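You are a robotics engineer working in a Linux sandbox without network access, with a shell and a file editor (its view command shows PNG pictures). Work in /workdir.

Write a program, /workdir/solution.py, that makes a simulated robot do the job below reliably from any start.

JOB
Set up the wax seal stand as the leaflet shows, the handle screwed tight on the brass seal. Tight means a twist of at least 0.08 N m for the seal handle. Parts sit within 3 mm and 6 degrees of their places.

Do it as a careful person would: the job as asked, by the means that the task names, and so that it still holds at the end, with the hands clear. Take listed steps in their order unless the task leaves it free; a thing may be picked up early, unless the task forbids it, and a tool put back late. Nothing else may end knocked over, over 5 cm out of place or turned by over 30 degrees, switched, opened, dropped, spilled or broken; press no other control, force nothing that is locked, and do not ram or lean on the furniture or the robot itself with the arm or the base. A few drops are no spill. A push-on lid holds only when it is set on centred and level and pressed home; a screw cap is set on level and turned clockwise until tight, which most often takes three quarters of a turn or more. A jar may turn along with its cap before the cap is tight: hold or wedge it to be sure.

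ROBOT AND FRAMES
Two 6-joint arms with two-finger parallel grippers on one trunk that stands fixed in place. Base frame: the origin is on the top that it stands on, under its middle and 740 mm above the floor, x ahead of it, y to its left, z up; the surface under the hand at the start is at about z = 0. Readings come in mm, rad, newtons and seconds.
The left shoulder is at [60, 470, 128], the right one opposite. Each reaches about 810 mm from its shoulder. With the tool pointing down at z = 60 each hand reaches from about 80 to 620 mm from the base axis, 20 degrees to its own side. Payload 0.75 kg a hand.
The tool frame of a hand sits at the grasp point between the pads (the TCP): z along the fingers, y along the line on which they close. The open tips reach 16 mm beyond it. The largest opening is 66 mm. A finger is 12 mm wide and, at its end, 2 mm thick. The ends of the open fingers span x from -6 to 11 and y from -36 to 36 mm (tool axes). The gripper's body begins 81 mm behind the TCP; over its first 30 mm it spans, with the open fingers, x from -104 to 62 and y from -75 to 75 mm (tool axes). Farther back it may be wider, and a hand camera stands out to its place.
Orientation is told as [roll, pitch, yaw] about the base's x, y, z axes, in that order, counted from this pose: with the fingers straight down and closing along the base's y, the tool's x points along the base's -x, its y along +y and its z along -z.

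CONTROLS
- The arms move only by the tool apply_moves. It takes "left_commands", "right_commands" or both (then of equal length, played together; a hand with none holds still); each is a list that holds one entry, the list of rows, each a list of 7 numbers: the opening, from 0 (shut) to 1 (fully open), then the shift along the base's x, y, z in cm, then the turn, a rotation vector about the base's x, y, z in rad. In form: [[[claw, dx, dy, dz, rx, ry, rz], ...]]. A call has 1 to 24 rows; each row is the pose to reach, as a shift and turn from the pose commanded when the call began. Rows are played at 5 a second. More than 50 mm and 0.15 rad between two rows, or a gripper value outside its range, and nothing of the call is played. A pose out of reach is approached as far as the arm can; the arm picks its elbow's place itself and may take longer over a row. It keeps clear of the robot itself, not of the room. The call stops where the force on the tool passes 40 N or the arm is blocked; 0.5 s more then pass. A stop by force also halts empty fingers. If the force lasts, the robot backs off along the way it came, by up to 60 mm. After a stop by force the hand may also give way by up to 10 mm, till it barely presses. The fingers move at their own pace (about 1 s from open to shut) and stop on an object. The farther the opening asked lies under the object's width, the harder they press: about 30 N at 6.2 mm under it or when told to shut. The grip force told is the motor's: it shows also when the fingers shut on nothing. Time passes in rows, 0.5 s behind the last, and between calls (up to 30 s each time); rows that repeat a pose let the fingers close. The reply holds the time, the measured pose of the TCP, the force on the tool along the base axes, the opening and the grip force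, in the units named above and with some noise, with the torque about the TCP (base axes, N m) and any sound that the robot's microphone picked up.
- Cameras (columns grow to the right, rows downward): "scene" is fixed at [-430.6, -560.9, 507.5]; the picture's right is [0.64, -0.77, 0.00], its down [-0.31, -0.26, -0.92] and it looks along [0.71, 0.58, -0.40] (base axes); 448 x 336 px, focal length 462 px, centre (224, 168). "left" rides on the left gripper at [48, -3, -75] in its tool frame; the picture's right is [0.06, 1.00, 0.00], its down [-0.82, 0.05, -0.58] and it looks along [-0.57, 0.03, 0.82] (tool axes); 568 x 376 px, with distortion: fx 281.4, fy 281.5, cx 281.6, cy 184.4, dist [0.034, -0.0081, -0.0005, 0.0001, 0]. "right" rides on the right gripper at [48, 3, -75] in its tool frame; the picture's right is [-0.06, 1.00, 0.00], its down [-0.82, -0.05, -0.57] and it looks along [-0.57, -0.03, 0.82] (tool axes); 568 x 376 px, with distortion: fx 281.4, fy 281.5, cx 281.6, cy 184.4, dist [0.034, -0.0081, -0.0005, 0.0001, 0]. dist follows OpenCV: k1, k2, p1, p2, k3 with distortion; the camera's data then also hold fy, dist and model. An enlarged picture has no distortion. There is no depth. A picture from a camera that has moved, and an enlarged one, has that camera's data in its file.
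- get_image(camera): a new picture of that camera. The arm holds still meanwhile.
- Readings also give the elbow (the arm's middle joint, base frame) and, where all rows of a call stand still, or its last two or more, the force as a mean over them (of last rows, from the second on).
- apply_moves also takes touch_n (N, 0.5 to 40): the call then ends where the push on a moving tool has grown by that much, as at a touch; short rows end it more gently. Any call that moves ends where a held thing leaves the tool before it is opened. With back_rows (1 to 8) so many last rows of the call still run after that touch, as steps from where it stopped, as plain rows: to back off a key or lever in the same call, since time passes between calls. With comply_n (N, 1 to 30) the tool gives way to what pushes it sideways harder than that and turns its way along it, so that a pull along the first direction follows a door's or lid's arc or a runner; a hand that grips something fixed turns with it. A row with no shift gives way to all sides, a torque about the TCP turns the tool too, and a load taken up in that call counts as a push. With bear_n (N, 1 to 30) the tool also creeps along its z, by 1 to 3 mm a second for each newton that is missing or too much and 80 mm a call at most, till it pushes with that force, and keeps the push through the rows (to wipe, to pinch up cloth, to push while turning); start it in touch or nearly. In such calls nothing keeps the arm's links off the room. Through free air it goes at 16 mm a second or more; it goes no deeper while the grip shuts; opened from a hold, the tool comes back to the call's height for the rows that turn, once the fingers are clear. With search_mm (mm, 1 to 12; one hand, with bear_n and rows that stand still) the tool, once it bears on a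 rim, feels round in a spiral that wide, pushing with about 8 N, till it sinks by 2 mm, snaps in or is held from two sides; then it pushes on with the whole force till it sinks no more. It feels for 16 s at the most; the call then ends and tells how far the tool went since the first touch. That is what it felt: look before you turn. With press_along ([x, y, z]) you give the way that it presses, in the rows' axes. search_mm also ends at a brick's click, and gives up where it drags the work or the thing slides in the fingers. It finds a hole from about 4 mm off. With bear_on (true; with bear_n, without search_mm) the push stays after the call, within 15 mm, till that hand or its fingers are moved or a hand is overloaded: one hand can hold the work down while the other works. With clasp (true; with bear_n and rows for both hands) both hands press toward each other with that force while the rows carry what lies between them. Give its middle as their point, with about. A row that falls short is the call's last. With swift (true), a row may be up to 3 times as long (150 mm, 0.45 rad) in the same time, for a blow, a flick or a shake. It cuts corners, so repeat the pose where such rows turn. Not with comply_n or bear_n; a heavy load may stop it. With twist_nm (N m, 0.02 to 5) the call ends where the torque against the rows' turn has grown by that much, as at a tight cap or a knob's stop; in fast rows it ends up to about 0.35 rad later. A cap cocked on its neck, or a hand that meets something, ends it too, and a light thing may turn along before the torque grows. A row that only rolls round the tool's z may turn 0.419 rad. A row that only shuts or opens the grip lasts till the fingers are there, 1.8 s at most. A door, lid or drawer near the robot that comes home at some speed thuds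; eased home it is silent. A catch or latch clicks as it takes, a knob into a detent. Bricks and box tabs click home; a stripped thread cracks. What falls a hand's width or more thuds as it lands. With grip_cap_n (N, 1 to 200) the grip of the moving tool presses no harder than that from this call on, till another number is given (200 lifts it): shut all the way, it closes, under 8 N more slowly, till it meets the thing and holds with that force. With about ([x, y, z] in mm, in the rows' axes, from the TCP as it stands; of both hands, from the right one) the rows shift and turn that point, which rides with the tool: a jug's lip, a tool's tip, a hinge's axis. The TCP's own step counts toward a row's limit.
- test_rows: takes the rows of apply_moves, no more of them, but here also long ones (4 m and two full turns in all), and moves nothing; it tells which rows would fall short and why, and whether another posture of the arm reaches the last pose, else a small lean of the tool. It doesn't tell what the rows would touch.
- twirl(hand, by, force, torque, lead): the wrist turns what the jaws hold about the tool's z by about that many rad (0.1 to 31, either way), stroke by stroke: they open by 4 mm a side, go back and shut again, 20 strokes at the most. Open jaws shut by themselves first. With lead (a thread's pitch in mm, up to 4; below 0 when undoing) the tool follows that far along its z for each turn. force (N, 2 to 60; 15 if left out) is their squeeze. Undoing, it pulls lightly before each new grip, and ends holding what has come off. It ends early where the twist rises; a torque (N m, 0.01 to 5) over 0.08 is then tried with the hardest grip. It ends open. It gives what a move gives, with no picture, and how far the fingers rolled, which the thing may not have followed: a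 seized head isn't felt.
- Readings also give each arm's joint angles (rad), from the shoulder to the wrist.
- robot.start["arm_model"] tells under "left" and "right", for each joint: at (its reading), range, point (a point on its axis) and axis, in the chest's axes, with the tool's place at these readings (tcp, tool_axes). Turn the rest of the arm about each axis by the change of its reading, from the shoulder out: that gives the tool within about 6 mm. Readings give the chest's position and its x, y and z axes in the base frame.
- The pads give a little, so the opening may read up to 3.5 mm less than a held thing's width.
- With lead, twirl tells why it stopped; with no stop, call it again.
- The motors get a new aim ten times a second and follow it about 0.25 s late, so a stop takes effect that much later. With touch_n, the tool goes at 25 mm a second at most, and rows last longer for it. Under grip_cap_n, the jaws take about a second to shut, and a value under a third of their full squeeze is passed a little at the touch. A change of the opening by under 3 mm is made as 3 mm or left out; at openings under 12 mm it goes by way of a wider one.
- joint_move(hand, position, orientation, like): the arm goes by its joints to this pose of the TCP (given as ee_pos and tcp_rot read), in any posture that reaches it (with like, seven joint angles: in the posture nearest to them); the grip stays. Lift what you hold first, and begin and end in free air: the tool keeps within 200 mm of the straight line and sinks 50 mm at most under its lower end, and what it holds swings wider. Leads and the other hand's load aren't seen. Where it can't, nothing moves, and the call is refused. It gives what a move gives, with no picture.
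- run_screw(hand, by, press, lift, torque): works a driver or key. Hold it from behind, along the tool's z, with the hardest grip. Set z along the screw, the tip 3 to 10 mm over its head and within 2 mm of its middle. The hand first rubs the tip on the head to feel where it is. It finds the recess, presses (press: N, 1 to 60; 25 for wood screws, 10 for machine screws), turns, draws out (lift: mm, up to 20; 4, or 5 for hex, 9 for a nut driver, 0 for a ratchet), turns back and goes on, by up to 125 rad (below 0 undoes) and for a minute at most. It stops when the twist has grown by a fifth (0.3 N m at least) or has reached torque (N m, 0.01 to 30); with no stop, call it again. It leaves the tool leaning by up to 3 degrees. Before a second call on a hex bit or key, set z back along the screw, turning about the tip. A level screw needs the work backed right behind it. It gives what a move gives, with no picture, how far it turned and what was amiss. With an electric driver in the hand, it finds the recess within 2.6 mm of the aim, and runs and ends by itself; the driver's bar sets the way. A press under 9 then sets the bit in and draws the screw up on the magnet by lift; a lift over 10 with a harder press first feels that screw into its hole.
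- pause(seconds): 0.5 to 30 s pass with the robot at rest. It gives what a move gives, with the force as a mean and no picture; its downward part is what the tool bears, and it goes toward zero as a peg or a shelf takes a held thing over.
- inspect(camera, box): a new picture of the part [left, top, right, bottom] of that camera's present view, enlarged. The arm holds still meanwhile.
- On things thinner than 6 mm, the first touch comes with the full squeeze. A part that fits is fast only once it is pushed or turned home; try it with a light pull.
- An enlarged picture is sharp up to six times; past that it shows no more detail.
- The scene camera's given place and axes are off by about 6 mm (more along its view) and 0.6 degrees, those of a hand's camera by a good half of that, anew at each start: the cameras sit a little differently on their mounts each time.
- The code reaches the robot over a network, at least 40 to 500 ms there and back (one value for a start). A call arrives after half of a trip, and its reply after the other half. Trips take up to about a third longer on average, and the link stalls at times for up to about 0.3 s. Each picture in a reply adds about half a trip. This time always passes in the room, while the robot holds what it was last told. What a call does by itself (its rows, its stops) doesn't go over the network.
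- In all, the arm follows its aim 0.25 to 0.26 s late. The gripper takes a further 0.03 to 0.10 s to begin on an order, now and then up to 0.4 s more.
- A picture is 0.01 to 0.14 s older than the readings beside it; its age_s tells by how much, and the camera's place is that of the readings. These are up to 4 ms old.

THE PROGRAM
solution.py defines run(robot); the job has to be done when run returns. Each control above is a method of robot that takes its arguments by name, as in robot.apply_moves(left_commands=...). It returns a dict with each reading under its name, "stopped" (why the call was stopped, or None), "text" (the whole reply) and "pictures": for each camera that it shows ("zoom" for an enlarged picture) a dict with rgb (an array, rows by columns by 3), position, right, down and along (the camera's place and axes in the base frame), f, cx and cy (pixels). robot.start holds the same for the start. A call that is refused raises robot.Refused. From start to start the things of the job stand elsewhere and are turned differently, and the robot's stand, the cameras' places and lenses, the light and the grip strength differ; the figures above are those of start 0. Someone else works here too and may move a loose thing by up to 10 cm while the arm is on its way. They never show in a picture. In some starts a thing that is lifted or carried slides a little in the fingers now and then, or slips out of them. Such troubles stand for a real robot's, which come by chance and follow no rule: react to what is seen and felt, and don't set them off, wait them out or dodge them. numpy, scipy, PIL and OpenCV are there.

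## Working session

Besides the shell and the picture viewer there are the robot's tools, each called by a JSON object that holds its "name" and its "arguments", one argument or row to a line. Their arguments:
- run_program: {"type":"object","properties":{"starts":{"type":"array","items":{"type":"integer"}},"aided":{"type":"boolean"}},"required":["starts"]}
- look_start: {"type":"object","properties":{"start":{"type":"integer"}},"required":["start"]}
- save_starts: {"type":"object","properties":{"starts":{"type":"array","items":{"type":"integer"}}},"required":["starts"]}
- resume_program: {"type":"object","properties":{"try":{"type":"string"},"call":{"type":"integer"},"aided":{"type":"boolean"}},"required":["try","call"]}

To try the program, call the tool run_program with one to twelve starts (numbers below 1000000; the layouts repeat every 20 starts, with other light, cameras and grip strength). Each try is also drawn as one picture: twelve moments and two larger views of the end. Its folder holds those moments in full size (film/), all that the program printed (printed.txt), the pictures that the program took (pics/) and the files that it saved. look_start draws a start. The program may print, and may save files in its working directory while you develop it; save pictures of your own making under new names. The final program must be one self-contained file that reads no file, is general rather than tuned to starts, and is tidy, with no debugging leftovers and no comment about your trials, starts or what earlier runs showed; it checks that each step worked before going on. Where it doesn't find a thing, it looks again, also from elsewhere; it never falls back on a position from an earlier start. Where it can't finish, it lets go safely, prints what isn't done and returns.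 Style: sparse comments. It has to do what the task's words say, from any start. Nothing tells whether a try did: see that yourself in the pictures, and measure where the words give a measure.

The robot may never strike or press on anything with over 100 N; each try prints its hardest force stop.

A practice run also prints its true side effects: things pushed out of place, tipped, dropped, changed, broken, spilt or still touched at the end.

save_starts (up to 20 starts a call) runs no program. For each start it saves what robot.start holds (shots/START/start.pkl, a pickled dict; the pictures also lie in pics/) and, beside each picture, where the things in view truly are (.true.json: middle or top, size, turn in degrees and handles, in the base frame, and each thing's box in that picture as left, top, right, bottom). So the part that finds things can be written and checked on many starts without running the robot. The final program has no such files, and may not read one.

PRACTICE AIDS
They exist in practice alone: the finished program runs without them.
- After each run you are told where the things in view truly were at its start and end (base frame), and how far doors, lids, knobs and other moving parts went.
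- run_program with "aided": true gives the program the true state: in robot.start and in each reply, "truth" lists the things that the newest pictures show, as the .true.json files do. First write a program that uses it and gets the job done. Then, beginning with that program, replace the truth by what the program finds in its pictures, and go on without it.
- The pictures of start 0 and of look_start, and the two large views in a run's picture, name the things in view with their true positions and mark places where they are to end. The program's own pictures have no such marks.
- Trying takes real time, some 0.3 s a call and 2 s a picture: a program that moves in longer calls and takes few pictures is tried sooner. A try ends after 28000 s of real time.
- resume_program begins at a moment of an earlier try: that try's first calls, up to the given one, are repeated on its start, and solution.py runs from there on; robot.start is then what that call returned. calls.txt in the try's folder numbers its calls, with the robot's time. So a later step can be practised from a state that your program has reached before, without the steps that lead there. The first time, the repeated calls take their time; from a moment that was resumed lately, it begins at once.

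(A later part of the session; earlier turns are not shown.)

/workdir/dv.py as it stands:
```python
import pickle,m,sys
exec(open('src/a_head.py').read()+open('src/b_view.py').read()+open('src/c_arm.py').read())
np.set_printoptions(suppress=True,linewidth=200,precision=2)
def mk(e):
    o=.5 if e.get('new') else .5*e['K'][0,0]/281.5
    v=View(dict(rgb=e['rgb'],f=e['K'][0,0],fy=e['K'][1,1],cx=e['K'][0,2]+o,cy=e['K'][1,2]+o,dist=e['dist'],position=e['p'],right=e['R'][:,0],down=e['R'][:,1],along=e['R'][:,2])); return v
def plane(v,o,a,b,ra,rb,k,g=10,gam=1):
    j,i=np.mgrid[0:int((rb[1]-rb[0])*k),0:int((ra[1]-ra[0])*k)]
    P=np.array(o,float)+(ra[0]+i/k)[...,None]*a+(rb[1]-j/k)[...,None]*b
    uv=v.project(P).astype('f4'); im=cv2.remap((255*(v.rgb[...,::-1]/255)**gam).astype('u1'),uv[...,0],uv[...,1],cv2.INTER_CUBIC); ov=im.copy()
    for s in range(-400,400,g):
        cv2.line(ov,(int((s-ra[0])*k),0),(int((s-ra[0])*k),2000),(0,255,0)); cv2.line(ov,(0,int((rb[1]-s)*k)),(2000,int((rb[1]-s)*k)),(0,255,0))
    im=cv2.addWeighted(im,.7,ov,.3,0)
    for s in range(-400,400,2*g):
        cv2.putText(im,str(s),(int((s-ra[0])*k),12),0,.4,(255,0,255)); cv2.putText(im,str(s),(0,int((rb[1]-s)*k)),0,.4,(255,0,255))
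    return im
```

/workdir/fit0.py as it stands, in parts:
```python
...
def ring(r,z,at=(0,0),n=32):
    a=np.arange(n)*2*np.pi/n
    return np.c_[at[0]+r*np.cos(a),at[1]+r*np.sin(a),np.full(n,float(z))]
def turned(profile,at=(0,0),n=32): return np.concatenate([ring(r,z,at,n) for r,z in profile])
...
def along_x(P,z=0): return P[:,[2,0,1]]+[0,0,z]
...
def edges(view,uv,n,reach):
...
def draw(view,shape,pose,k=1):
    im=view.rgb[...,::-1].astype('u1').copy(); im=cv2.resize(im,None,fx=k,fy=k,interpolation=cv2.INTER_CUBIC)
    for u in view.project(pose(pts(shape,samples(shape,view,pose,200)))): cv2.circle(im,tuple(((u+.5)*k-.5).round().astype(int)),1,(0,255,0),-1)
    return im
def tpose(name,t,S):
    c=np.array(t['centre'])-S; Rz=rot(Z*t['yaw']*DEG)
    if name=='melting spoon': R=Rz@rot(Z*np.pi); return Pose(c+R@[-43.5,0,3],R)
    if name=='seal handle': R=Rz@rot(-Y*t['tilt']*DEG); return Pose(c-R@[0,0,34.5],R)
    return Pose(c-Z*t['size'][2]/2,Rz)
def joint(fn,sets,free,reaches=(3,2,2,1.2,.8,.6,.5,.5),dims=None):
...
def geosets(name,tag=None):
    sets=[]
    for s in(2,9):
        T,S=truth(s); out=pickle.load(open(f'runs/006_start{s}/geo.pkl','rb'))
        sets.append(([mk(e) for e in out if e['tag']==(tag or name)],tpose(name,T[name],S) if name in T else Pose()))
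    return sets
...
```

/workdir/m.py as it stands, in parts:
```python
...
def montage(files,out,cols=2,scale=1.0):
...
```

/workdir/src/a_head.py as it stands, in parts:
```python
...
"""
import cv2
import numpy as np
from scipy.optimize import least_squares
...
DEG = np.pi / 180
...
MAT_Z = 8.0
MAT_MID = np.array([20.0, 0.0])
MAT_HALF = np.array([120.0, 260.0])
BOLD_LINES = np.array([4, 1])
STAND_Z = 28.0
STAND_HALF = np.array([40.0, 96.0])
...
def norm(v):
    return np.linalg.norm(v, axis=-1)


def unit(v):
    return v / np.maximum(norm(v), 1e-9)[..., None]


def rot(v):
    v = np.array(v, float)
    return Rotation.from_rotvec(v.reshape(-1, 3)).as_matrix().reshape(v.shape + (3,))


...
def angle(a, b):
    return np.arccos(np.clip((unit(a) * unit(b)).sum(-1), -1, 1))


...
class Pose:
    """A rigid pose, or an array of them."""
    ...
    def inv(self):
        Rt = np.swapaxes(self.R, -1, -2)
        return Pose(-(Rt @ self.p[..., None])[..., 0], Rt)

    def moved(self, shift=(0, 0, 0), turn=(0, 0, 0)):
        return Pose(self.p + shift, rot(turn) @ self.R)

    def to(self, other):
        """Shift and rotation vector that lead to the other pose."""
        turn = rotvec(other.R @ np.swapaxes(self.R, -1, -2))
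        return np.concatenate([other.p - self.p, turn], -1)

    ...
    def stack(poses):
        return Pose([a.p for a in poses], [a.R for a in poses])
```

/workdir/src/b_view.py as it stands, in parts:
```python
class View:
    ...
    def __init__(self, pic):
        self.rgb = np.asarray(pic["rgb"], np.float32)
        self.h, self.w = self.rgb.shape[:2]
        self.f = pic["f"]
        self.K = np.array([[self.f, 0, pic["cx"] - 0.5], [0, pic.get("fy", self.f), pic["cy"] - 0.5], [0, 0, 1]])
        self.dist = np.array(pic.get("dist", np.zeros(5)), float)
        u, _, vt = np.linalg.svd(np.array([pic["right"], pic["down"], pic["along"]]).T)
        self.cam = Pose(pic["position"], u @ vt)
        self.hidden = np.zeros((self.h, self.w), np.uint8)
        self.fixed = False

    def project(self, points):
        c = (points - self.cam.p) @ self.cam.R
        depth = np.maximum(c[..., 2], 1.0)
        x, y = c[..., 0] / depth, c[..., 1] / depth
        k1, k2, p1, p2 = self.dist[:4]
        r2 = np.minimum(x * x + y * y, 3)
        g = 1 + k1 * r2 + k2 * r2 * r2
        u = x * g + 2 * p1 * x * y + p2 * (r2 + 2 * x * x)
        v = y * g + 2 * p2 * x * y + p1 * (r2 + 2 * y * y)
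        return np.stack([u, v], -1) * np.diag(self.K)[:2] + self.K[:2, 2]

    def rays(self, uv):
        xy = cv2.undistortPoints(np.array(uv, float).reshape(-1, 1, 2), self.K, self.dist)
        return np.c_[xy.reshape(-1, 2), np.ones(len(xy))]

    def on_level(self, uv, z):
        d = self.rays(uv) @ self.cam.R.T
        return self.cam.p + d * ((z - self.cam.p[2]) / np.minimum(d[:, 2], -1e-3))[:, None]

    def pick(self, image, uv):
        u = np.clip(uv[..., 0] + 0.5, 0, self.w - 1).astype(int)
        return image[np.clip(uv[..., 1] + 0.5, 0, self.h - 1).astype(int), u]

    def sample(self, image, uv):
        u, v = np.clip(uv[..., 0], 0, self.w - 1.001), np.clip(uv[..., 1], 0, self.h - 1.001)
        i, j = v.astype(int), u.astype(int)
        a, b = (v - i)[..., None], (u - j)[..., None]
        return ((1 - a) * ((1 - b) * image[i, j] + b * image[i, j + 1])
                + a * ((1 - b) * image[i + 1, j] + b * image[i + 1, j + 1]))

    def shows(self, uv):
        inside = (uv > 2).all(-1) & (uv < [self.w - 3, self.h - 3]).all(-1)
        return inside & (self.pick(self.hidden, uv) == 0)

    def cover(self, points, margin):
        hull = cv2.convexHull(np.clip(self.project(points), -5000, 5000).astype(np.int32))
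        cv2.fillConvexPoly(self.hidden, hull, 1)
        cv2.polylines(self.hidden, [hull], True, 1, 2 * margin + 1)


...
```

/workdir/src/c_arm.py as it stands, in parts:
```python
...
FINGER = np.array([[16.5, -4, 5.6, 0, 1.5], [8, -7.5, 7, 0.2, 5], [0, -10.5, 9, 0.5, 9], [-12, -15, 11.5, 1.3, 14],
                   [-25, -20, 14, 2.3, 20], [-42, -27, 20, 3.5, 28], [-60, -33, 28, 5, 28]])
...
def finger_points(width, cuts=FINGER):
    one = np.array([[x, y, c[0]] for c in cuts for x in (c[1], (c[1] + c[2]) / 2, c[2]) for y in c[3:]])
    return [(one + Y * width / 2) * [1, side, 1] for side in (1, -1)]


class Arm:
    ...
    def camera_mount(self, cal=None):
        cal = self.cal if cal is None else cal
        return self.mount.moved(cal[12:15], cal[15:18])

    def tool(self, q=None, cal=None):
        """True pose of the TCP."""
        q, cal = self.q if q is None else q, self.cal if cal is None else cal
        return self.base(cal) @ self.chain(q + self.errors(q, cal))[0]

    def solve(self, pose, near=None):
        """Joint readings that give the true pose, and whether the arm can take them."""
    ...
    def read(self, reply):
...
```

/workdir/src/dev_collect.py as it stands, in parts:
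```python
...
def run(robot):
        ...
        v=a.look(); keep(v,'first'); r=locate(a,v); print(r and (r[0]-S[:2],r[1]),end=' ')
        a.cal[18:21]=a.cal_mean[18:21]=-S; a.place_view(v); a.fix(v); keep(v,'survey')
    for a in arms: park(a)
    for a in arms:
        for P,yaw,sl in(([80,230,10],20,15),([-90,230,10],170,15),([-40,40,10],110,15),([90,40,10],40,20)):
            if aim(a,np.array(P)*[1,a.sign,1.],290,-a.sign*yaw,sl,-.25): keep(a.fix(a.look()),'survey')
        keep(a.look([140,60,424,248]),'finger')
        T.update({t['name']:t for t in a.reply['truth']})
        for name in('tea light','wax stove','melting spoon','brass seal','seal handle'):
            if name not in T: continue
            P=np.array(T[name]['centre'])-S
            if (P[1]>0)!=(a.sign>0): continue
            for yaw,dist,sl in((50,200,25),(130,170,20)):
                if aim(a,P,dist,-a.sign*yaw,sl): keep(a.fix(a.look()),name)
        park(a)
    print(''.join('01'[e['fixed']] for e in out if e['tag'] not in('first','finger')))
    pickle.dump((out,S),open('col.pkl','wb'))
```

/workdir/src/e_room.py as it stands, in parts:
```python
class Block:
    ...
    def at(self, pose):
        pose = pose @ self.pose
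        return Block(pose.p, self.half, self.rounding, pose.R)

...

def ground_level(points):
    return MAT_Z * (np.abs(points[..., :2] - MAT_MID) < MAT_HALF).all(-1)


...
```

View /workdir/v/a.png

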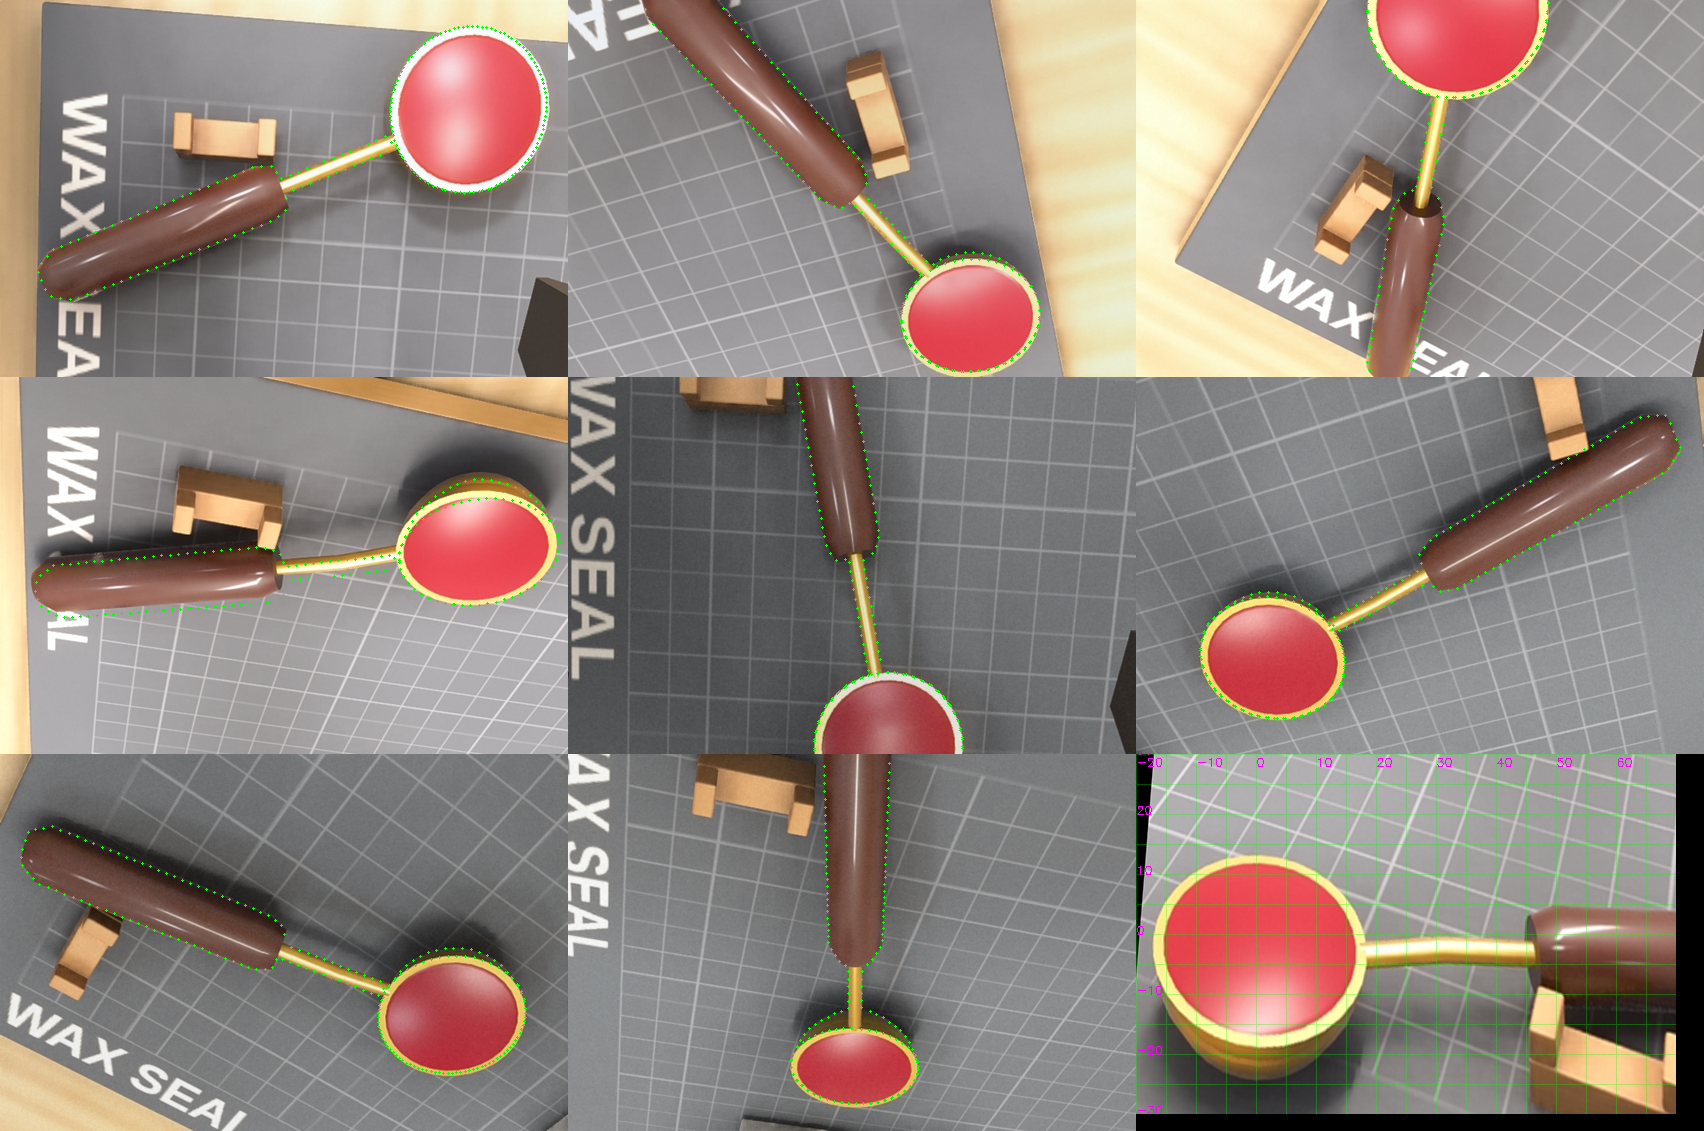

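```bash
cd /workdir && cat > t1.py <<'E'
from fit0 import *
ims=[]
def spoon(R=17.5,rw=15.7,zw=0.,zr=0.,zr1=.5,rr=1.6,x0=45.,x1=49.,r0=4.8,r1=6.3,x2=100.,r2=6.3,x3=104.7,r3=4.,d=12.,rb=9.,rm=15.5,zg=.5):
    rod=along_x(turned([(rr,R+1),(rr,x0)],n=12)); rod[:,2]+=np.interp(rod[:,0],[R,x0],[zr,zr1])
    g=along_x(turned([(r0,x0),(r1,x1),(r2,x2),(r3,x3)]),zg)
    return [turned([(rb,-d),(rm,-d/2),(R,0)]),rod,g],[ring(R,0),ring(rw,zw)]
sets=geosets('melting spoon')
for i,p in enumerate((Pose([-.5,239.6,21],rot(Z*-155.*DEG)@rot(Y*.065)),Pose([-15,151.1,21.2],rot(Z*103.4*DEG)@rot(Y*.065)))): sets[i]=(sets[i][0][:3+i],p)
sh,poses=joint(spoon,sets,'R rw zw zr zr1 rr x0 x1 r0 r1 x2 r2 x3 r3 zg d rb rm'.split(),reaches=(1,1,1,1,1,1,1,.8,.8,.8,.8,.6,.5,.5))
ims+=[draw(v,sh,poses[i]) for i in(0,1) for v in sets[i][0]]
print([p(np.concatenate(sh[0][k:k+1]))[:,2].min() for p in poses for k in(0,2)])
out=pickle.load(open(f'runs/006_start9/geo.pkl','rb'))
vs=[mk(e) for e in out if e['tag']=='fork']
ims+=[plane(vs[j],[0,78,0],X,Z,(-25,25),(62,95),11,g=5) for j in(1,2)]
m.montage(ims[3:],'v/a.png',3,1)
E
python3 t1.py
```

```text
{'R': 17.62, 'rw': 15.79, 'zw': 0.03, 'zr': -0.73, 'zr1': 0.46, 'rr': 1.64, 'x0': 45.03, 'x1': 49.0, 'r0': 4.83, 'r1': 6.26, 'x2': 100.79, 'r2': 6.26, 'x3': 105.04, 'r3': 3.78, 'zg': 0.25, 'd': 12.83, 'rb': 9.86, 'rm': 15.57} res [0.03 0.04 0.04 0.02 0.04 0.03 0.04] shift [0.06 0.11 0.15 0.04 0.05 0.01 0.07]
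[ -0.49 239.6   21.95] [   5.98    0.35 -155.14] [-0.07 -0.02  1.  ] [-0.91 -0.42 -0.07]
[-15.03 151.13  21.87] [ -3.98   3.01 103.24] [-0.02  0.07  1.  ] [-0.23  0.97 -0.08]
[np.float64(8.4156026480749), np.float64(8.450331159428437), np.float64(8.328712538499762), np.float64(8.23512679806674)]
```

View /workdir/v/a.png

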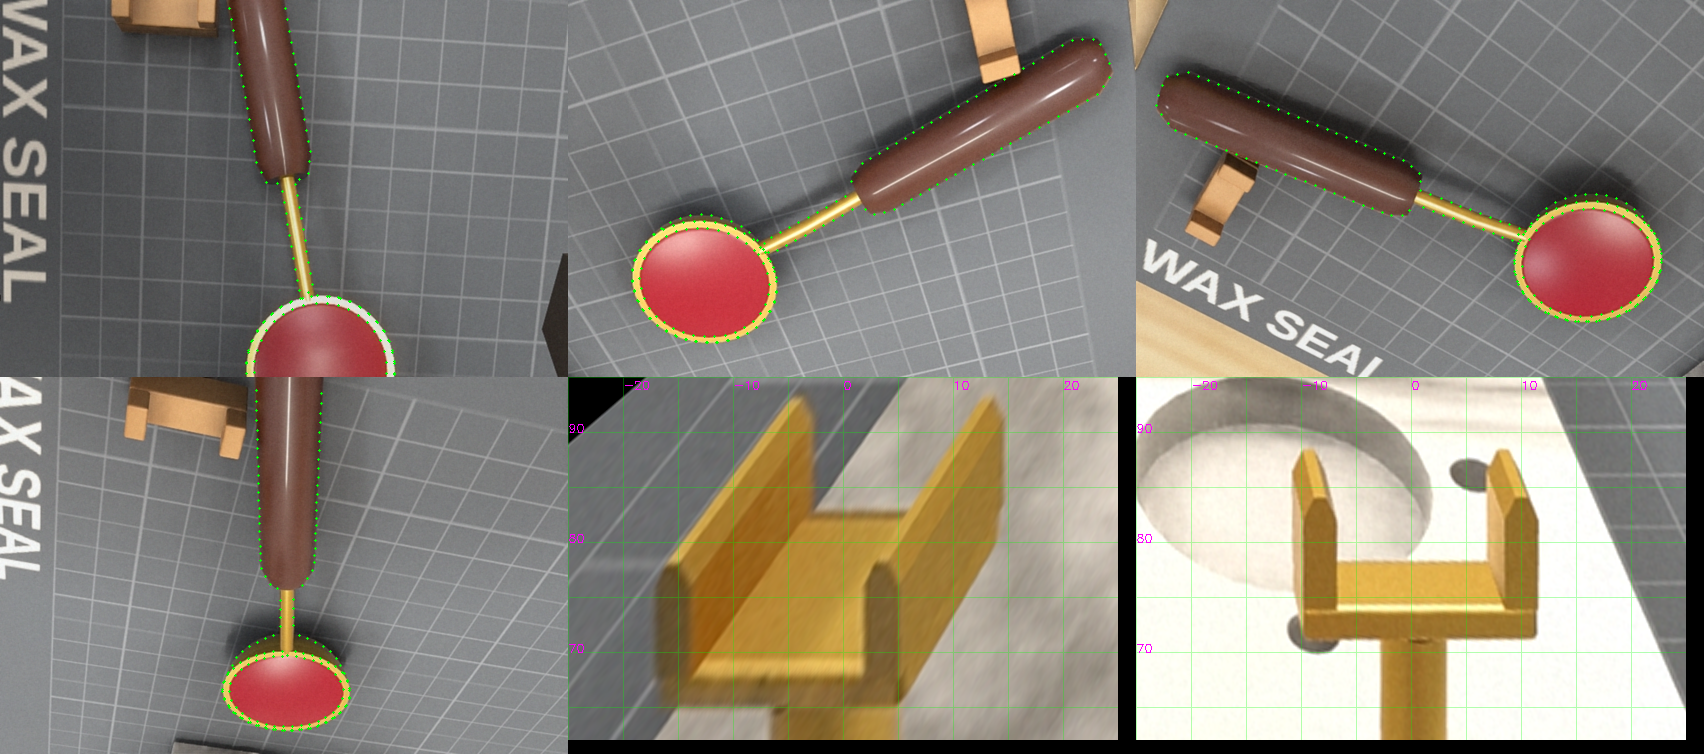

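```bash
cd /workdir && cat > t2.py <<'E'
from fit0 import *
import io,contextlib
def spoon2():
    return [turned([(9.9,-12.8),(15.6,-6.4),(17.6,0)]),along_x(turned([(1.6,18.5),(1.6,45)],n=12)),along_x(turned([(4.8,45),(6.25,49),(6.25,100.8),(3.8,105)]),.25)],[ring(15.8,0)]
lab={k:[] for k in('cream','stove','stoveside','wax','brown','gold','goldside','mat','table','marble','finger')}
def take(k,v,P,s):
    uv=v.project(P); uv=uv[v.shows(uv)]
    if len(uv): lab[k].append((s,v.pick(cv2.GaussianBlur(v.rgb,(0,0),1),uv)))
rng=np.random.default_rng(0)
for s in(21,23,24,30,34,37):
    out,S=pickle.load(open(f'runs/007_start{s}/col.pkl','rb'))
    for e in out:
        if e['tag'] in('first','finger'): continue
        v=mk(e); tool=Pose(*e['tool'])
        for pc in finger_points(e['width'],FINGER[:6]): v.cover(tool(pc),25)
        T={t['name']:t for t in e['truth']}
        for n,t in T.items():
            if n not in('tea light','wax stove','melting spoon','brass seal','seal handle'): continue
            p=tpose(n,t,S)
            if norm(p.p-v.cam.p)>380: continue
            if n=='tea light': take('cream',v,p(ring(11,15,n=8)),s)
            if n=='wax stove': take('stove',v,p(ring(22,53,n=8)),s)
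            if n=='melting spoon': take('wax',v,p(ring(8,2,n=8)),s); take('brown',v,p(np.c_[np.arange(55,99,10),[0]*5,[0]*5]),s)
            if n=='brass seal': take('gold',v,p(np.r_[ring(7,16,n=5),ring(6,6,n=3)]),s)
            if n=='seal handle': take('brown',v,p(np.r_[ring(6,50,n=4),ring(2,30,n=2)]),s); take('gold',v,p(ring(3,6,n=2)),s)
        P=np.c_[rng.uniform(-90,130,20),rng.uniform(-250,250,20),[8]*20]; take('mat',v,P[np.abs(P[:,0])>60],s)
        take('table',v,np.c_[rng.uniform(-170,-115,20),rng.uniform(-350,350,20),[0]*20],s)
        take('table',v,np.c_[rng.uniform(-170,120,20),rng.uniform(280,380,20)*rng.choice([-1,1],20),[0]*20],s)
        take('marble',v,np.c_[rng.uniform(-35,35,10),rng.uniform(-90,50,10),[30]*10],s)
cols=dict(cream=(200,200,0),stove=(0,100,255),wax=(0,0,255),brown=(128,0,128),gold=(0,200,200),mat=(80,80,80),table=(0,160,0),marble=(255,150,150))
im=np.full((800,1700,3),255,'u1')
for k,c in cols.items():
    rgb=np.concatenate([a for s,a in lab[k]])+4; l=np.log(rgb); a=l[:,0]-l[:,1]; b=l[:,1]-l[:,2]; L=np.log(rgb.max(1))
    print(k,len(a),'r/g',np.percentile(a,[5,25,50,75,95]),'g/b',np.percentile(b,[5,25,50,75,95]),'max',np.percentile(rgb.max(1),[5,50,95]))
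    for x,y,z in zip(a,b,L): cv2.circle(im,(int(100+x*450),int(700-y*400)),1,c,-1); cv2.circle(im,(int(950+(x+y)*350),int(790-(z-2.5)*250)),1,c,-1)
for x in np.arange(0,1.6,.2): cv2.putText(im,f'{x:.1f}',(int(100+x*450),795),0,.4,(0,0,0)); cv2.putText(im,f'{x:.1f}',(0,int(700-x*400)),0,.4,(0,0,0));cv2.putText(im,f'{x:.1f}',(int(950+x*350),795),0,.4,(0,0,0))
cv2.imwrite('v/a.png',im)
E
python3 t2.py
```

```text
cream 258 r/g [0.   0.04 0.06 0.09 0.1 ] g/b [0.04 0.06 0.1  0.12 0.14] max [168.48 239.08 258.55]
stove 271 r/g [0.41 0.56 0.61 0.65 0.69] g/b [0.31 0.48 0.55 0.58 0.64] max [130.01 176.88 256.82]
wax 165 r/g [0.47 0.68 0.84 1.01 1.21] g/b [-0.19 -0.11 -0.06 -0.01  0.04] max [128.94 162.91 187.63]
brown 304 r/g [0.02 0.22 0.29 0.39 0.52] g/b [-0.    0.06  0.12  0.18  0.35] max [ 62.68 101.08 148.83]
gold 286 r/g [-0.01  0.04  0.17  0.23  0.29] g/b [0.   0.35 0.68 0.8  0.87] max [106.99 240.79 258.67]
mat 307 r/g [-0.06 -0.02  0.01  0.05  0.39] g/b [-0.05 -0.03  0.01  0.03  0.35] max [ 78.62 110.01 176.1 ]
table 795 r/g [0.1  0.15 0.19 0.22 0.25] g/b [0.21 0.28 0.32 0.35 0.41] max [111.95 205.57 250.48]
marble 535 r/g [-0.01  0.01  0.04  0.07  0.11] g/b [0.   0.03 0.05 0.08 0.11] max [136.25 233.01 258.61]
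```

View /workdir/v/a.png

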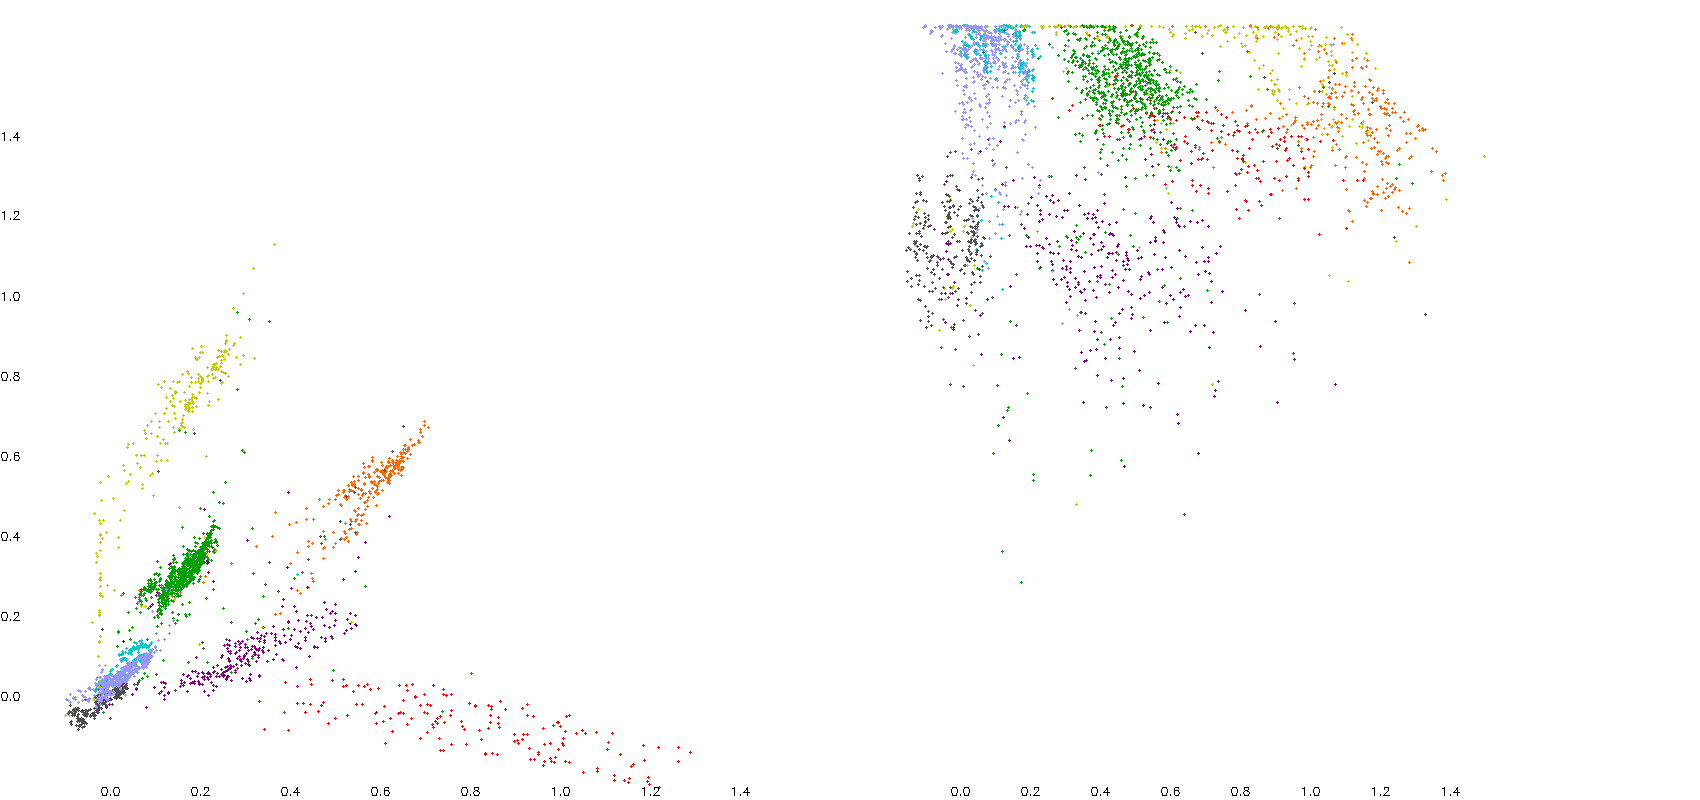

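```bash
cd /workdir && cat > t1.py <<'E'
from fit0 import *
ims=[]
for s in(21,23,24,30,34,37):
    out,S=pickle.load(open(f'runs/007_start{s}/col.pkl','rb'))
    for side in('left','right'):
        es=[e for e in out if e['side']==side]; last=es[-1]
        e=[e for e in es if e['tag']=='finger'][0]; v=mk(e); v.cam=Pose(*last['mount'])
        print(s,side,last['cal'][12:15],np.degrees(last['cal'][15:18]),e['cal'][12:15],e['width'],len(es))
        w=e['width']/2
        ims+=[plane(v,[0,sg*w,0],X,Z,(-20,20),(-12,24),5,g=5,gam=.5) for sg in(1,-1)]
m.montage(ims,'v/a.png',8,1)
E
python3 t1.py
```

```text
21 left [1.11 0.58 3.48] [ 0.42 -0.4  -0.02] [1.12 0.49 2.59] 65.9 13
21 right [-2.16  0.43  2.57] [ 0.15 -0.57 -0.04] [-2.15 -0.14  2.56] 65.9 11
23 left [ 1.78  0.09 -2.61] [-0.42  0.32 -0.03] [ 1.25  0.03 -2.57] 65.9 9
23 right [-3.88 -1.16  3.66] [ 0.19 -0.17 -0.03] [-4.64 -1.18  3.47] 65.9 15
24 left [-1.73  6.17 -1.95] [ 0.14 -0.25 -0.08] [-1.76  6.26 -1.56] 65.9 11
24 right [ 0.52  2.6  -3.12] [-0.08  0.07 -0.01] [-0.32  2.79 -3.58] 65.9 13
30 left [ 1.21  3.63 -1.55] [-0.15  0.15 -0.02] [ 1.16  3.22 -1.59] 66.1 11
30 right [ 0.97  3.23 -0.91] [-0.09  0.24  0.  ] [ 0.54  3.18 -0.8 ] 66.1 13
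34 left [-1.09 -4.55 -2.55] [-0.22 -0.04  0.07] [-2.34 -4.57 -2.28] 65.9 11
34 right [ 3.02  2.16 -4.05] [-0.19  0.12  0.02] [ 3.07  1.82 -3.97] 65.9 13
37 left [0.45 2.69 1.78] [ 0.06 -0.03 -0.03] [0.4  2.42 1.27] 66.0 11
37 right [-5.04 -2.29  5.2 ] [-0.08 -0.3   0.02] [-4.97 -2.43  3.95] 66.0 11
```

View /workdir/v/a.png

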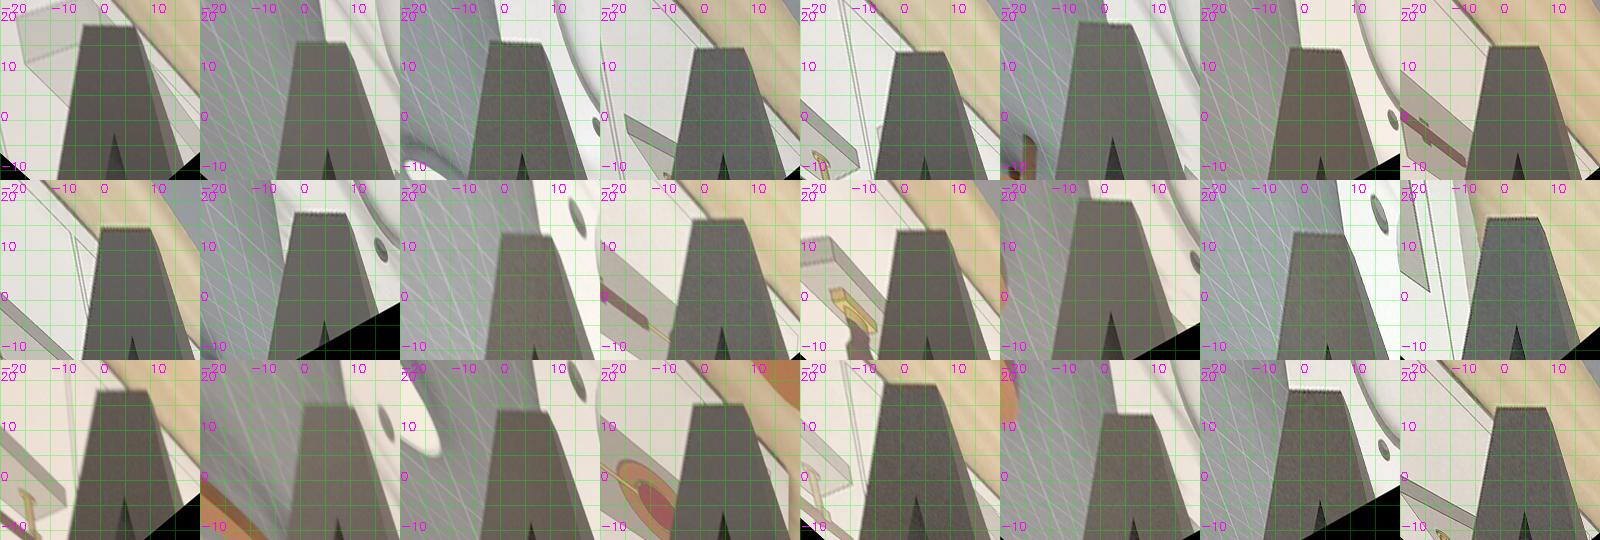

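```bash
cd /workdir && python3 - <<'E'
s=open('src/a_head.py').read()
s=s.replace("STAND_Z = 28.0","STAND_Z = 30.0\nPOCKET_Z = 23.0")
open('src/a_head.py','w').write(s)
s=open('src/c_arm.py').read()
s=s.replace("return self.mount.moved(cal[12:15], cal[15:18])","return Pose(cal[12:15], rot(cal[15:18])) @ self.mount")
open('src/c_arm.py','w').write(s)
s=open('src/b_view.py').read()
s=s.replace('''        self.fixed = False

''','''        self.fixed = False
        self.grey = np.ones(3)

    @cached_property
    def colours(self):
        """How far each pixel belongs to each of the HUES."""
        log = np.log((cv2.GaussianBlur(self.rgb, (0, 0), 0.8) + 4) / self.grey).astype(np.float32)
        hue = np.stack([log[..., 0] - log[..., 1], log[..., 1] - log[..., 2]], -1)
        near = []
        for a, b in HUES:
            t = np.clip((hue - a) @ (b - a) / ((b - a) @ (b - a)), 0, 1)
            near.append(1 / (1 + (norm(hue - a - t[..., None] * (b - a)) / 0.05) ** 4))
        near = np.stack(near, -1)
        level = log.mean(2) - np.median(log.mean(2)[self.hidden == 0])
        bright = np.clip((log.mean(2) - np.log(np.percentile(self.rgb, 97))) / 0.15 + 3.3, 0, 1)
        near[..., PALE] *= bright
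        near[..., GREY] *= 1 - bright
        near /= near.sum(-1, keepdims=True) + 0.003
        dark = np.clip((50 - self.rgb.max(2)) / 20 + 0.5, 0, 1)[..., None]
        return np.concatenate([near * (1 - 0.5 * dark), dark], -1).astype(np.float32)

    @cached_property
    def tones(self):
        """The picture with its contrasts evened out, for finding edges."""
        root = np.sqrt(cv2.GaussianBlur(self.rgb, (0, 0), 0.7) + 8)
        return 2 * root - root.mean(2, keepdims=True)

    def within(self, frame):
        view = copy.copy(self)
        view.cam = frame.inv() @ self.cam
        return view

''')
s='''
GREY, PALE, WOOD, GOLD, COPPER, BROWN, WAX, DARK = range(8)
# Each colour as a line in the plane of log(red / green) and log(green / blue).
HUES = np.array([[[-0.04, -0.04], [0.06, 0.06]], [[0, 0.02], [0.08, 0.13]], [[0.14, 0.27], [0.26, 0.45]],
                 [[0.02, 0.5], [0.36, 1.05]], [[0.45, 0.42], [0.8, 0.78]], [[0.22, 0.06], [0.58, 0.23]],
                 [[0.6, 0.01], [1.4, -0.22]]], np.float32)
'''+s
s=s.replace("        level = log.mean(2) - np.median(log.mean(2)[self.hidden == 0])\n","")
open('src/b_view.py','w').write(s)
s=open('src/a_head.py').read()
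s=s.replace("import cv2\n","import copy\nfrom functools import cached_property\n\nimport cv2\n")
open('src/a_head.py','w').write(s)
E
cat > src/d_parts.py <<'E'


def ring(radius, z, at=(0, 0), count=32):
    a = np.arange(count) * 2 * np.pi / count
    return np.c_[at[0] + radius * np.cos(a), at[1] + radius * np.sin(a), np.full(count, float(z))]


def turned(*profile, at=(0, 0), count=32):
    return np.concatenate([ring(radius, z, at, count) for radius, z in profile])


def square(half, z):
    return np.array([[half, half, z], [-half, half, z], [-half, -half, z], [half, -half, z]], float)


def outward(loop):
    normals = unit((np.roll(loop, -1, 0) - loop)[:, ::-1] * [1, -1])
    return normals * np.sign(((loop - loop.mean(0)) * normals).sum())


def find_edges(view, uv, normals, colours, reach):
    """Offset along each normal to the likeliest edge, its clearness, and whether the colour ends there."""
    step = max(0.5, reach / 25)
    t = np.arange(-reach - 4 * step, reach + 4.1 * step, step)
    line = uv[:, None] + normals[:, None] * t[:, None]
    beside = normals[:, None, ::-1] * [1.5, -1.5]
    tones = sum(view.sample(view.tones, line + k * beside) for k in (-1, 0, 1)) / 3
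    slope = norm(tones[:, 3:] - tones[:, :-3])
    own = np.take_along_axis(view.pick(view.colours, line), colours[:, None, None], 2)[..., 0]
    ends = cv2.blur(own[:, :-7] - own[:, 7:], (3, 1))
    left, here, right = slope[:, 1:-3], slope[:, 2:-2], slope[:, 3:-1]
    t = t[3:-4] + step / 2
    score = np.minimum(here, 1.5 + 0.1 * here) * (0.3 + np.maximum(ends, -0.2)) * np.exp(-1.5 * (t / reach) ** 2)
    score *= (here >= left) & (here >= right) & view.shows(line[:, 3:-4])
    best = np.arange(len(uv)), score.argmax(1)
    shift = 0.5 * (left - right)[best] / np.minimum((left - 2 * here + right)[best], -1e-6)
    return t[best[1]] + step * shift, np.minimum(here[best], 1) * (score[best] > 0), ends[best]


class Shape:
    """Convex pieces and rims (closed lines that face up its z), each with the colour inside it."""

    def __init__(self, pieces, rims=(), counts=None):
        self.pieces, self.rims, self.counts = pieces, list(rims), counts
        self.points = np.concatenate([points for points, _ in pieces])
        self.middle = (self.points.min(0) + self.points.max(0)) / 2

    def outline(self, view, pose, count=160):
        """Points of the shape on its outlines in the view, their normals there, and the colours inside."""
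        loops = []
        for points, colour in self.pieces:
            uv = view.project(pose(points))
            hull = cv2.convexHull(uv.astype(np.float32), returnPoints=False)[:, 0]
            loops.append((points[hull], uv[hull], colour))
        if (view.cam.p - pose(self.middle[None])[0]) @ pose.R[:, 2] > 20:
            loops += [(points, view.project(pose(points)), colour) for points, colour in self.rims]
        sides = [norm(np.roll(uv, -1, 0) - uv) + 1e-6 for _, uv, _ in loops]
        normals = [outward(uv) for _, uv, _ in loops]
        spacing, found = sum(side.sum() for side in sides) / count, []
        for k, (points, uv, colour) in enumerate(loops):
            ends = np.cumsum(sides[k])
            s = np.arange(spacing / 2, ends[-1], spacing)
            j = np.searchsorted(ends, s)
            back = ((ends[j] - s) / sides[k][j])[:, None]
            points = points[j] * back + np.roll(points, -1, 0)[j] * (1 - back)
            uv = view.project(pose(points))
            keep = view.shows(uv) if self.counts is None else view.shows(uv) & self.counts(points)
            for other in range(len(self.pieces) if k < len(self.pieces) else 0):
                if other != k:
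                    keep &= ((uv[:, None] - loops[other][1]) * normals[other]).sum(-1).max(1) > 1
            found.append(np.c_[points, normals[k][j], np.full(len(j), colour)][keep])
        found = np.concatenate(found)
        return found[:, :3], found[:, 3:5], found[:, 5].astype(int)

    def fit(self, views, guess, sd, reaches=(5, 4, 3, 2, 1.4, 1, 0.7), resting=False):
        """The pose that lays the outlines on the pictures' edges, and the share of them that it explains."""
        pose, hold = guess, np.diag(1 / np.array(sd, float) ** 2)
        start = guess(self.middle[None])[0]
        for reach in reaches:
            middle = pose(self.middle[None])[0]
            info, pull = hold.copy(), hold @ np.r_[start - middle, pose.to(guess)[3:]]
            hits = total = 0
            for view in views:
                points, normals, colours = self.outline(view, pose)
                if len(points) < 8:
                    continue
                points = pose(points)
                uv, scale = view.project(points), view.f / norm(middle - view.cam.p)
                pixels = max(reach * scale, 2)
                miss, clear, ends = find_edges(view, uv, normals, colours, pixels)
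                g = np.stack([((view.project(points + 0.01 * e) - uv) * normals).sum(1) * 100 for e in np.eye(3)], 1)
                J = np.c_[g, np.cross(points - middle, g)]
                w = clear * (0.5 + np.maximum(ends, 0)) / (1 + (2 * miss / pixels) ** 2) ** 2
                w /= 4 * (0.5 + (0.1 * pixels) ** 2 + (0.15 * scale) ** 2)
                info, pull = info + (J.T * w) @ J, pull + (J.T * w) @ miss
                hits += (clear * (0.6 + 0.4 * (ends > 0.25)) * (np.abs(miss) < 0.6 + 0.3 * scale)).sum()
                total += len(miss)
            if resting:
                points = pose(self.points)
                above = points[:, 2] - ground_level(points, 1.5) - self.float
                k = above.argmin()
                J, w = np.r_[Z, np.cross(points[k] - middle, Z)], 4 / (1 + (above[k] / reach) ** 2) ** 2
                info, pull = info + w * np.outer(J, J), pull - w * J * above[k]
            step = np.linalg.solve(info, pull)
            pose = Pose(middle + step[:3], rot(step[3:])) @ Pose(pose.p - middle, pose.R)
        return pose, hits / (total + 20)


class Part(Shape):
    """A loose part. `blob` is the colour, radius and height by which it is spotted from afar."""

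    def __init__(self, name, pieces, rims, blob, yaws, lying=Pose(), float=0.0):
        super().__init__(pieces, rims)
        self.name, self.blob, self.yaws, self.lying, self.float = name, blob, yaws, lying, float

    def guesses(self, spot):
        """Poses in which it could lie with its blob over this spot."""
        poses = [Pose([*spot, 0], rot(Z * yaw * DEG)) @ self.lying for yaw in self.yaws]
        beyond = np.abs(spot - MAT_MID) - MAT_HALF
        k = beyond.argmax()
        if abs(beyond[k] - 3) < 12 and self.yaws[-1] < 180:
            tip = np.cross(Z, np.eye(3)[k] * np.sign(spot - MAT_MID)[k]) * 20 * DEG
            poses += [pose.moved(turn=tip) for pose in poses]
        lowest = [(points[:, 2] - ground_level(points, 1.5)).min() for points in (pose(self.points) for pose in poses)]
        return [pose.moved(Z * (self.float - low)) for pose, low in zip(poses, lowest)]

    def spots(self, views, count):
        """Places where the views show a blob of its colour and size."""
        colour, radius, height = self.blob
        cells = np.moveaxis(np.mgrid[-230:171:2.5, -420:421:2.5], 0, -1)
        points = np.concatenate([cells, ground_level(cells)[..., None] + height], -1)
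        sums, weights = np.zeros((2,) + cells.shape[:2])
        for view in views:
            uv, ray = view.project(points), points - view.cam.p
            w = view.shows(uv) * (ray[..., 2] / norm(ray)) ** 4 * (300 / np.maximum(norm(ray), 200)) ** 2
            sums, weights = sums + w * view.pick(view.colours[..., colour], uv), weights + w
        seen = sums / (weights + 0.05) * (np.abs(cells) > STAND_HALF).any(-1) ** (colour == PALE)
        r = norm(np.moveaxis(np.mgrid[-16:17, -16:17], 0, -1)) * 2.5
        inside, around = r <= radius, (r > radius + 3) & (r < radius + 11)
        score = cv2.filter2D(seen, -1, inside / inside.sum() - 1.5 * around / around.sum())
        peaks = (score >= cv2.dilate(score, np.ones((9, 9)))) & (score > 0.12)
        return cells[peaks][np.argsort(-score[peaks])[:count]]

    def tint(self, views, pose):
        """How well the colours within its outline agree."""
        sums = count = 0
        for view in views:
            for points, colour in self.pieces + self.rims[:1]:
                uv = view.project(pose(0.3 * points.mean(0) + 0.7 * points)[::max(len(points) // 12, 1)])
                uv = uv[view.shows(uv)]
                sums, count = sums + view.pick(view.colours[..., colour], uv).sum(), count + len(uv)
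        return sums / (count + 3)

    def best_views(self, views, pose, count):
        points = pose(self.points)
        worth = [view.shows(view.project(points)).mean() ** 2 * view.f / norm(view.cam.p - pose.p) for view in views]
        return [views[k] for k in np.argsort(worth)[::-1][:count] if worth[k] > 0.4 * max(worth)]

    def find(self, views):
        """Its likeliest pose in the views and the share of its outline that fits, or None."""
        fits = []
        for spot in self.spots(views, 3):
            guesses = self.guesses(spot)
            near = self.best_views(views, guesses[0], 3)
            guesses.sort(key=lambda pose: -self.tint(near, pose))
            for guess in guesses[:2 if self.yaws[-1] > 180 else None]:
                pose, share = self.fit(near, guess, LOOSE, (8, 6, 5, 4, 3, 2, 1.4, 1), True)
                fits.append((pose, share * min(0.3 + 2 * self.tint(near, pose), 1)))
            if max(share for _, share in fits) > 0.6:
                break
        return max(fits, key=lambda fit: fit[1], default=(None, 0))


LOOSE = [10, 10, 4, 0.15, 0.15, 0.3]
LEGS = 25.5 * np.array([[1, 0], [0, 1], [-1, 0], [0, -1]])
TEA_LIGHT = Part("tea light", [(turned((19.05, 1), (19.05, 15.9)), PALE)], [(ring(19.1, 15.9), PALE)],
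                 (PALE, 18, 16), [0], float=1)
STOVE = Part("stove", [(turned((29.05, 41), (29.05, 53)), COPPER)]
             + [(turned((1.8, 0.2), (2.42, 1.2), (2.42, 41), at=at, count=12), COPPER) for at in LEGS],
             [(ring(29.05, 53), COPPER), (ring(15, 53), DARK)], (COPPER, 28, 53), [0, 15, 30, 45, 60, 75])
SPOON = Part("spoon", [(turned((9.9, -12.8), (15.6, -6.4), (17.6, 0)), GOLD),
                       (turned((1.6, 19), (1.6, 45), count=12)[:, [2, 0, 1]], GOLD),
                       (turned((4.8, 45), (6.25, 49), (6.25, 101), (3.8, 105))[:, [2, 0, 1]], BROWN)],
             [(ring(15.8, 0), WAX)], (WAX, 15, 14), range(0, 360, 5), Pose(R=rot(Y * 4 * DEG)))
SEAL = Part("seal", [(np.r_[square(12.05, 1), square(12.05, 17)], GOLD), (turned((4, 17), (4, 24), (3, 25)), GOLD)],
            [(square(12.05, 17), GOLD)], (GOLD, 13, 14), [0, 30, 60], float=1)
HANDLE = Part("handle", [(turned((8, 0), (8, 12)), GOLD), (turned((8, 12), (7, 28.4)), BROWN),
                         (turned((7, 28.4), (13, 46), (13, 62), (7, 69)), BROWN)],
              [], (BROWN, 13, 13), range(0, 360, 10), Pose([-51, 0, 0], rot(Y * 84 * DEG)))
PARTS = [TEA_LIGHT, STOVE, SPOON, SEAL, HANDLE]
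E
python3 - <<'E'
s=open('/workdir/src/e_room.py').read()
s=s.replace('''def ground_level(points):
    return MAT_Z * (np.abs(points[..., :2] - MAT_MID) < MAT_HALF).all(-1)''','''def ground_level(points, margin=0.0):
    return MAT_Z * (np.abs(points[..., :2] - MAT_MID) < MAT_HALF - margin).all(-1)''')
open('/workdir/src/e_room.py','w').write(s)
E
cat > dp.py <<'E'
from dv import *
exec(open('src/d_parts.py').read()+open('src/e_room.py').read())
NAMES={'tea light':TEA_LIGHT,'wax stove':STOVE,'melting spoon':SPOON,'brass seal':SEAL,'seal handle':HANDLE}
def mk2(e):
    v=mk(e); tool=Pose(*e['tool'])
    for pc in finger_points(e['width'],FINGER[:6]): v.cover(tool(pc),int(4*v.f/90))
    return v
def crop(view,shape,pose,size=200,half=None):
    uv=view.project(pose(shape.points)); c=(uv.min(0)+uv.max(0))/2; h=half or np.ptp(uv,axis=0).max()*.7+8; k=size/2/h
    M=np.array([[k,0,size/2-k*c[0]],[0,k,size/2-k*c[1]]]); im=cv2.warpAffine(view.rgb[...,::-1].astype('u1'),M,(size,size),flags=cv2.INTER_CUBIC)
    for u in view.project(pose(shape.outline(view,pose,120)[0])): cv2.circle(im,tuple((M@[*u,1]).round().astype(int)),1,(0,255,0),-1)
    return im
E
cat > t1.py <<'E'
from dp import *
import time
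ims=[]
for s in(21,23,24,30,34,37):
    out,S=pickle.load(open(f'runs/007_start{s}/col.pkl','rb'))
    es=[e for e in out if e['tag']=='survey']; vs=[mk2(e) for e in es]; T={}
    for e in es: T.update({t['name']:t for t in e['truth']})
    for n,p in NAMES.items():
        t0=time.time(); pose,sh=p.find(vs)
        if pose is None: print(s,n,None); continue
        print(s,n,pose(p.middle[None])[0]+S-T[n]['centre'],'tilt',round(angle(pose.R[:,2],Z)/DEG),T[n]['tilt'],'share %.2f t %.1f'%(sh,time.time()-t0))
        ims.append(crop(p.best_views(vs,pose,1)[0],p,pose,170))
m.montage(ims,'v/a.png',10,1)
E
python3 t1.py
```

```text
21 tea light [0.05 0.33 1.55] tilt 1 0 share 0.73 t 1.0
21 wax stove [ 0.25  0.18 -0.65] tilt 0 0 share 0.76 t 0.6
21 melting spoon [ 0.23  0.1  -0.45] tilt 8 7 share 0.74 t 0.3
21 brass seal [-0.48 -0.1  -0.65] tilt 13 19 share 0.74 t 0.3
21 seal handle [-0.3  -0.08 -0.47] tilt 84 84 share 0.81 t 0.3
23 tea light [0.21 0.09 1.17] tilt 0 0 share 0.76 t 0.9
23 wax stove [0.77 0.91 0.02] tilt 1 0 share 0.68 t 0.3
23 melting spoon [ 0.24 -0.07  0.02] tilt 4 4 share 0.82 t 0.3
23 brass seal [0.13 0.19 0.06] tilt 1 0 share 0.75 t 0.3
23 seal handle [ 1.43  0.09 -1.81] tilt 76 74 share 0.79 t 0.2
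24 tea light [ 0.48 -0.16  0.62] tilt 1 0 share 0.82 t 0.9
24 wax stove [ 0.01 -0.12 -0.37] tilt 1 0 share 0.72 t 0.6
24 melting spoon [ 0.76 -0.13 -0.08] tilt 9 9 share 0.63 t 0.3
24 brass seal [ 91.14 294.87   2.62] tilt 10 0 share 0.14 t 0.6
24 seal handle [-0.26  0.19 -0.2 ] tilt 83 84 share 0.69 t 0.3
30 tea light [0.47 0.07 0.37] tilt 1 0 share 0.79 t 0.9
30 wax stove [ 0.09  0.29 -0.24] tilt 0 0 share 0.76 t 0.6
30 melting spoon [ 1.35  0.39 -1.76] tilt 10 9 share 0.70 t 0.3
30 brass seal [ 0.47 -0.11  0.58] tilt 8 0 share 0.88 t 0.4
30 seal handle [-2.01  0.05  1.46] tilt 84 101 share 0.33 t 0.5
34 tea light [0.06 0.27 1.91] tilt 1 0 share 0.79 t 0.9
34 wax stove [-0.22  0.44 -0.27] tilt 1 0 share 0.69 t 0.6
34 melting spoon [ 0.47 -0.13 -0.99] tilt 6 1 share 0.57 t 0.2
34 brass seal [-0.11  0.94 -0.82] tilt 7 0 share 0.54 t 0.4
34 seal handle [ 0.72 -0.42  1.65] tilt 80 84 share 0.40 t 0.4
37 tea light [0.85 0.16 1.21] tilt 28 26 share 0.77 t 1.0
37 wax stove [ 14.01 -61.27  -0.42] tilt 1 0 share 0.26 t 0.6
37 melting spoon [ 0.55 -0.02  0.26] tilt 10 9 share 0.70 t 0.3
37 brass seal [0.27 0.29 0.74] tilt 2 0 share 0.71 t 0.3
37 seal handle [ 0.8   0.61 -0.6 ] tilt 84 84 share 0.76 t 0.2
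```

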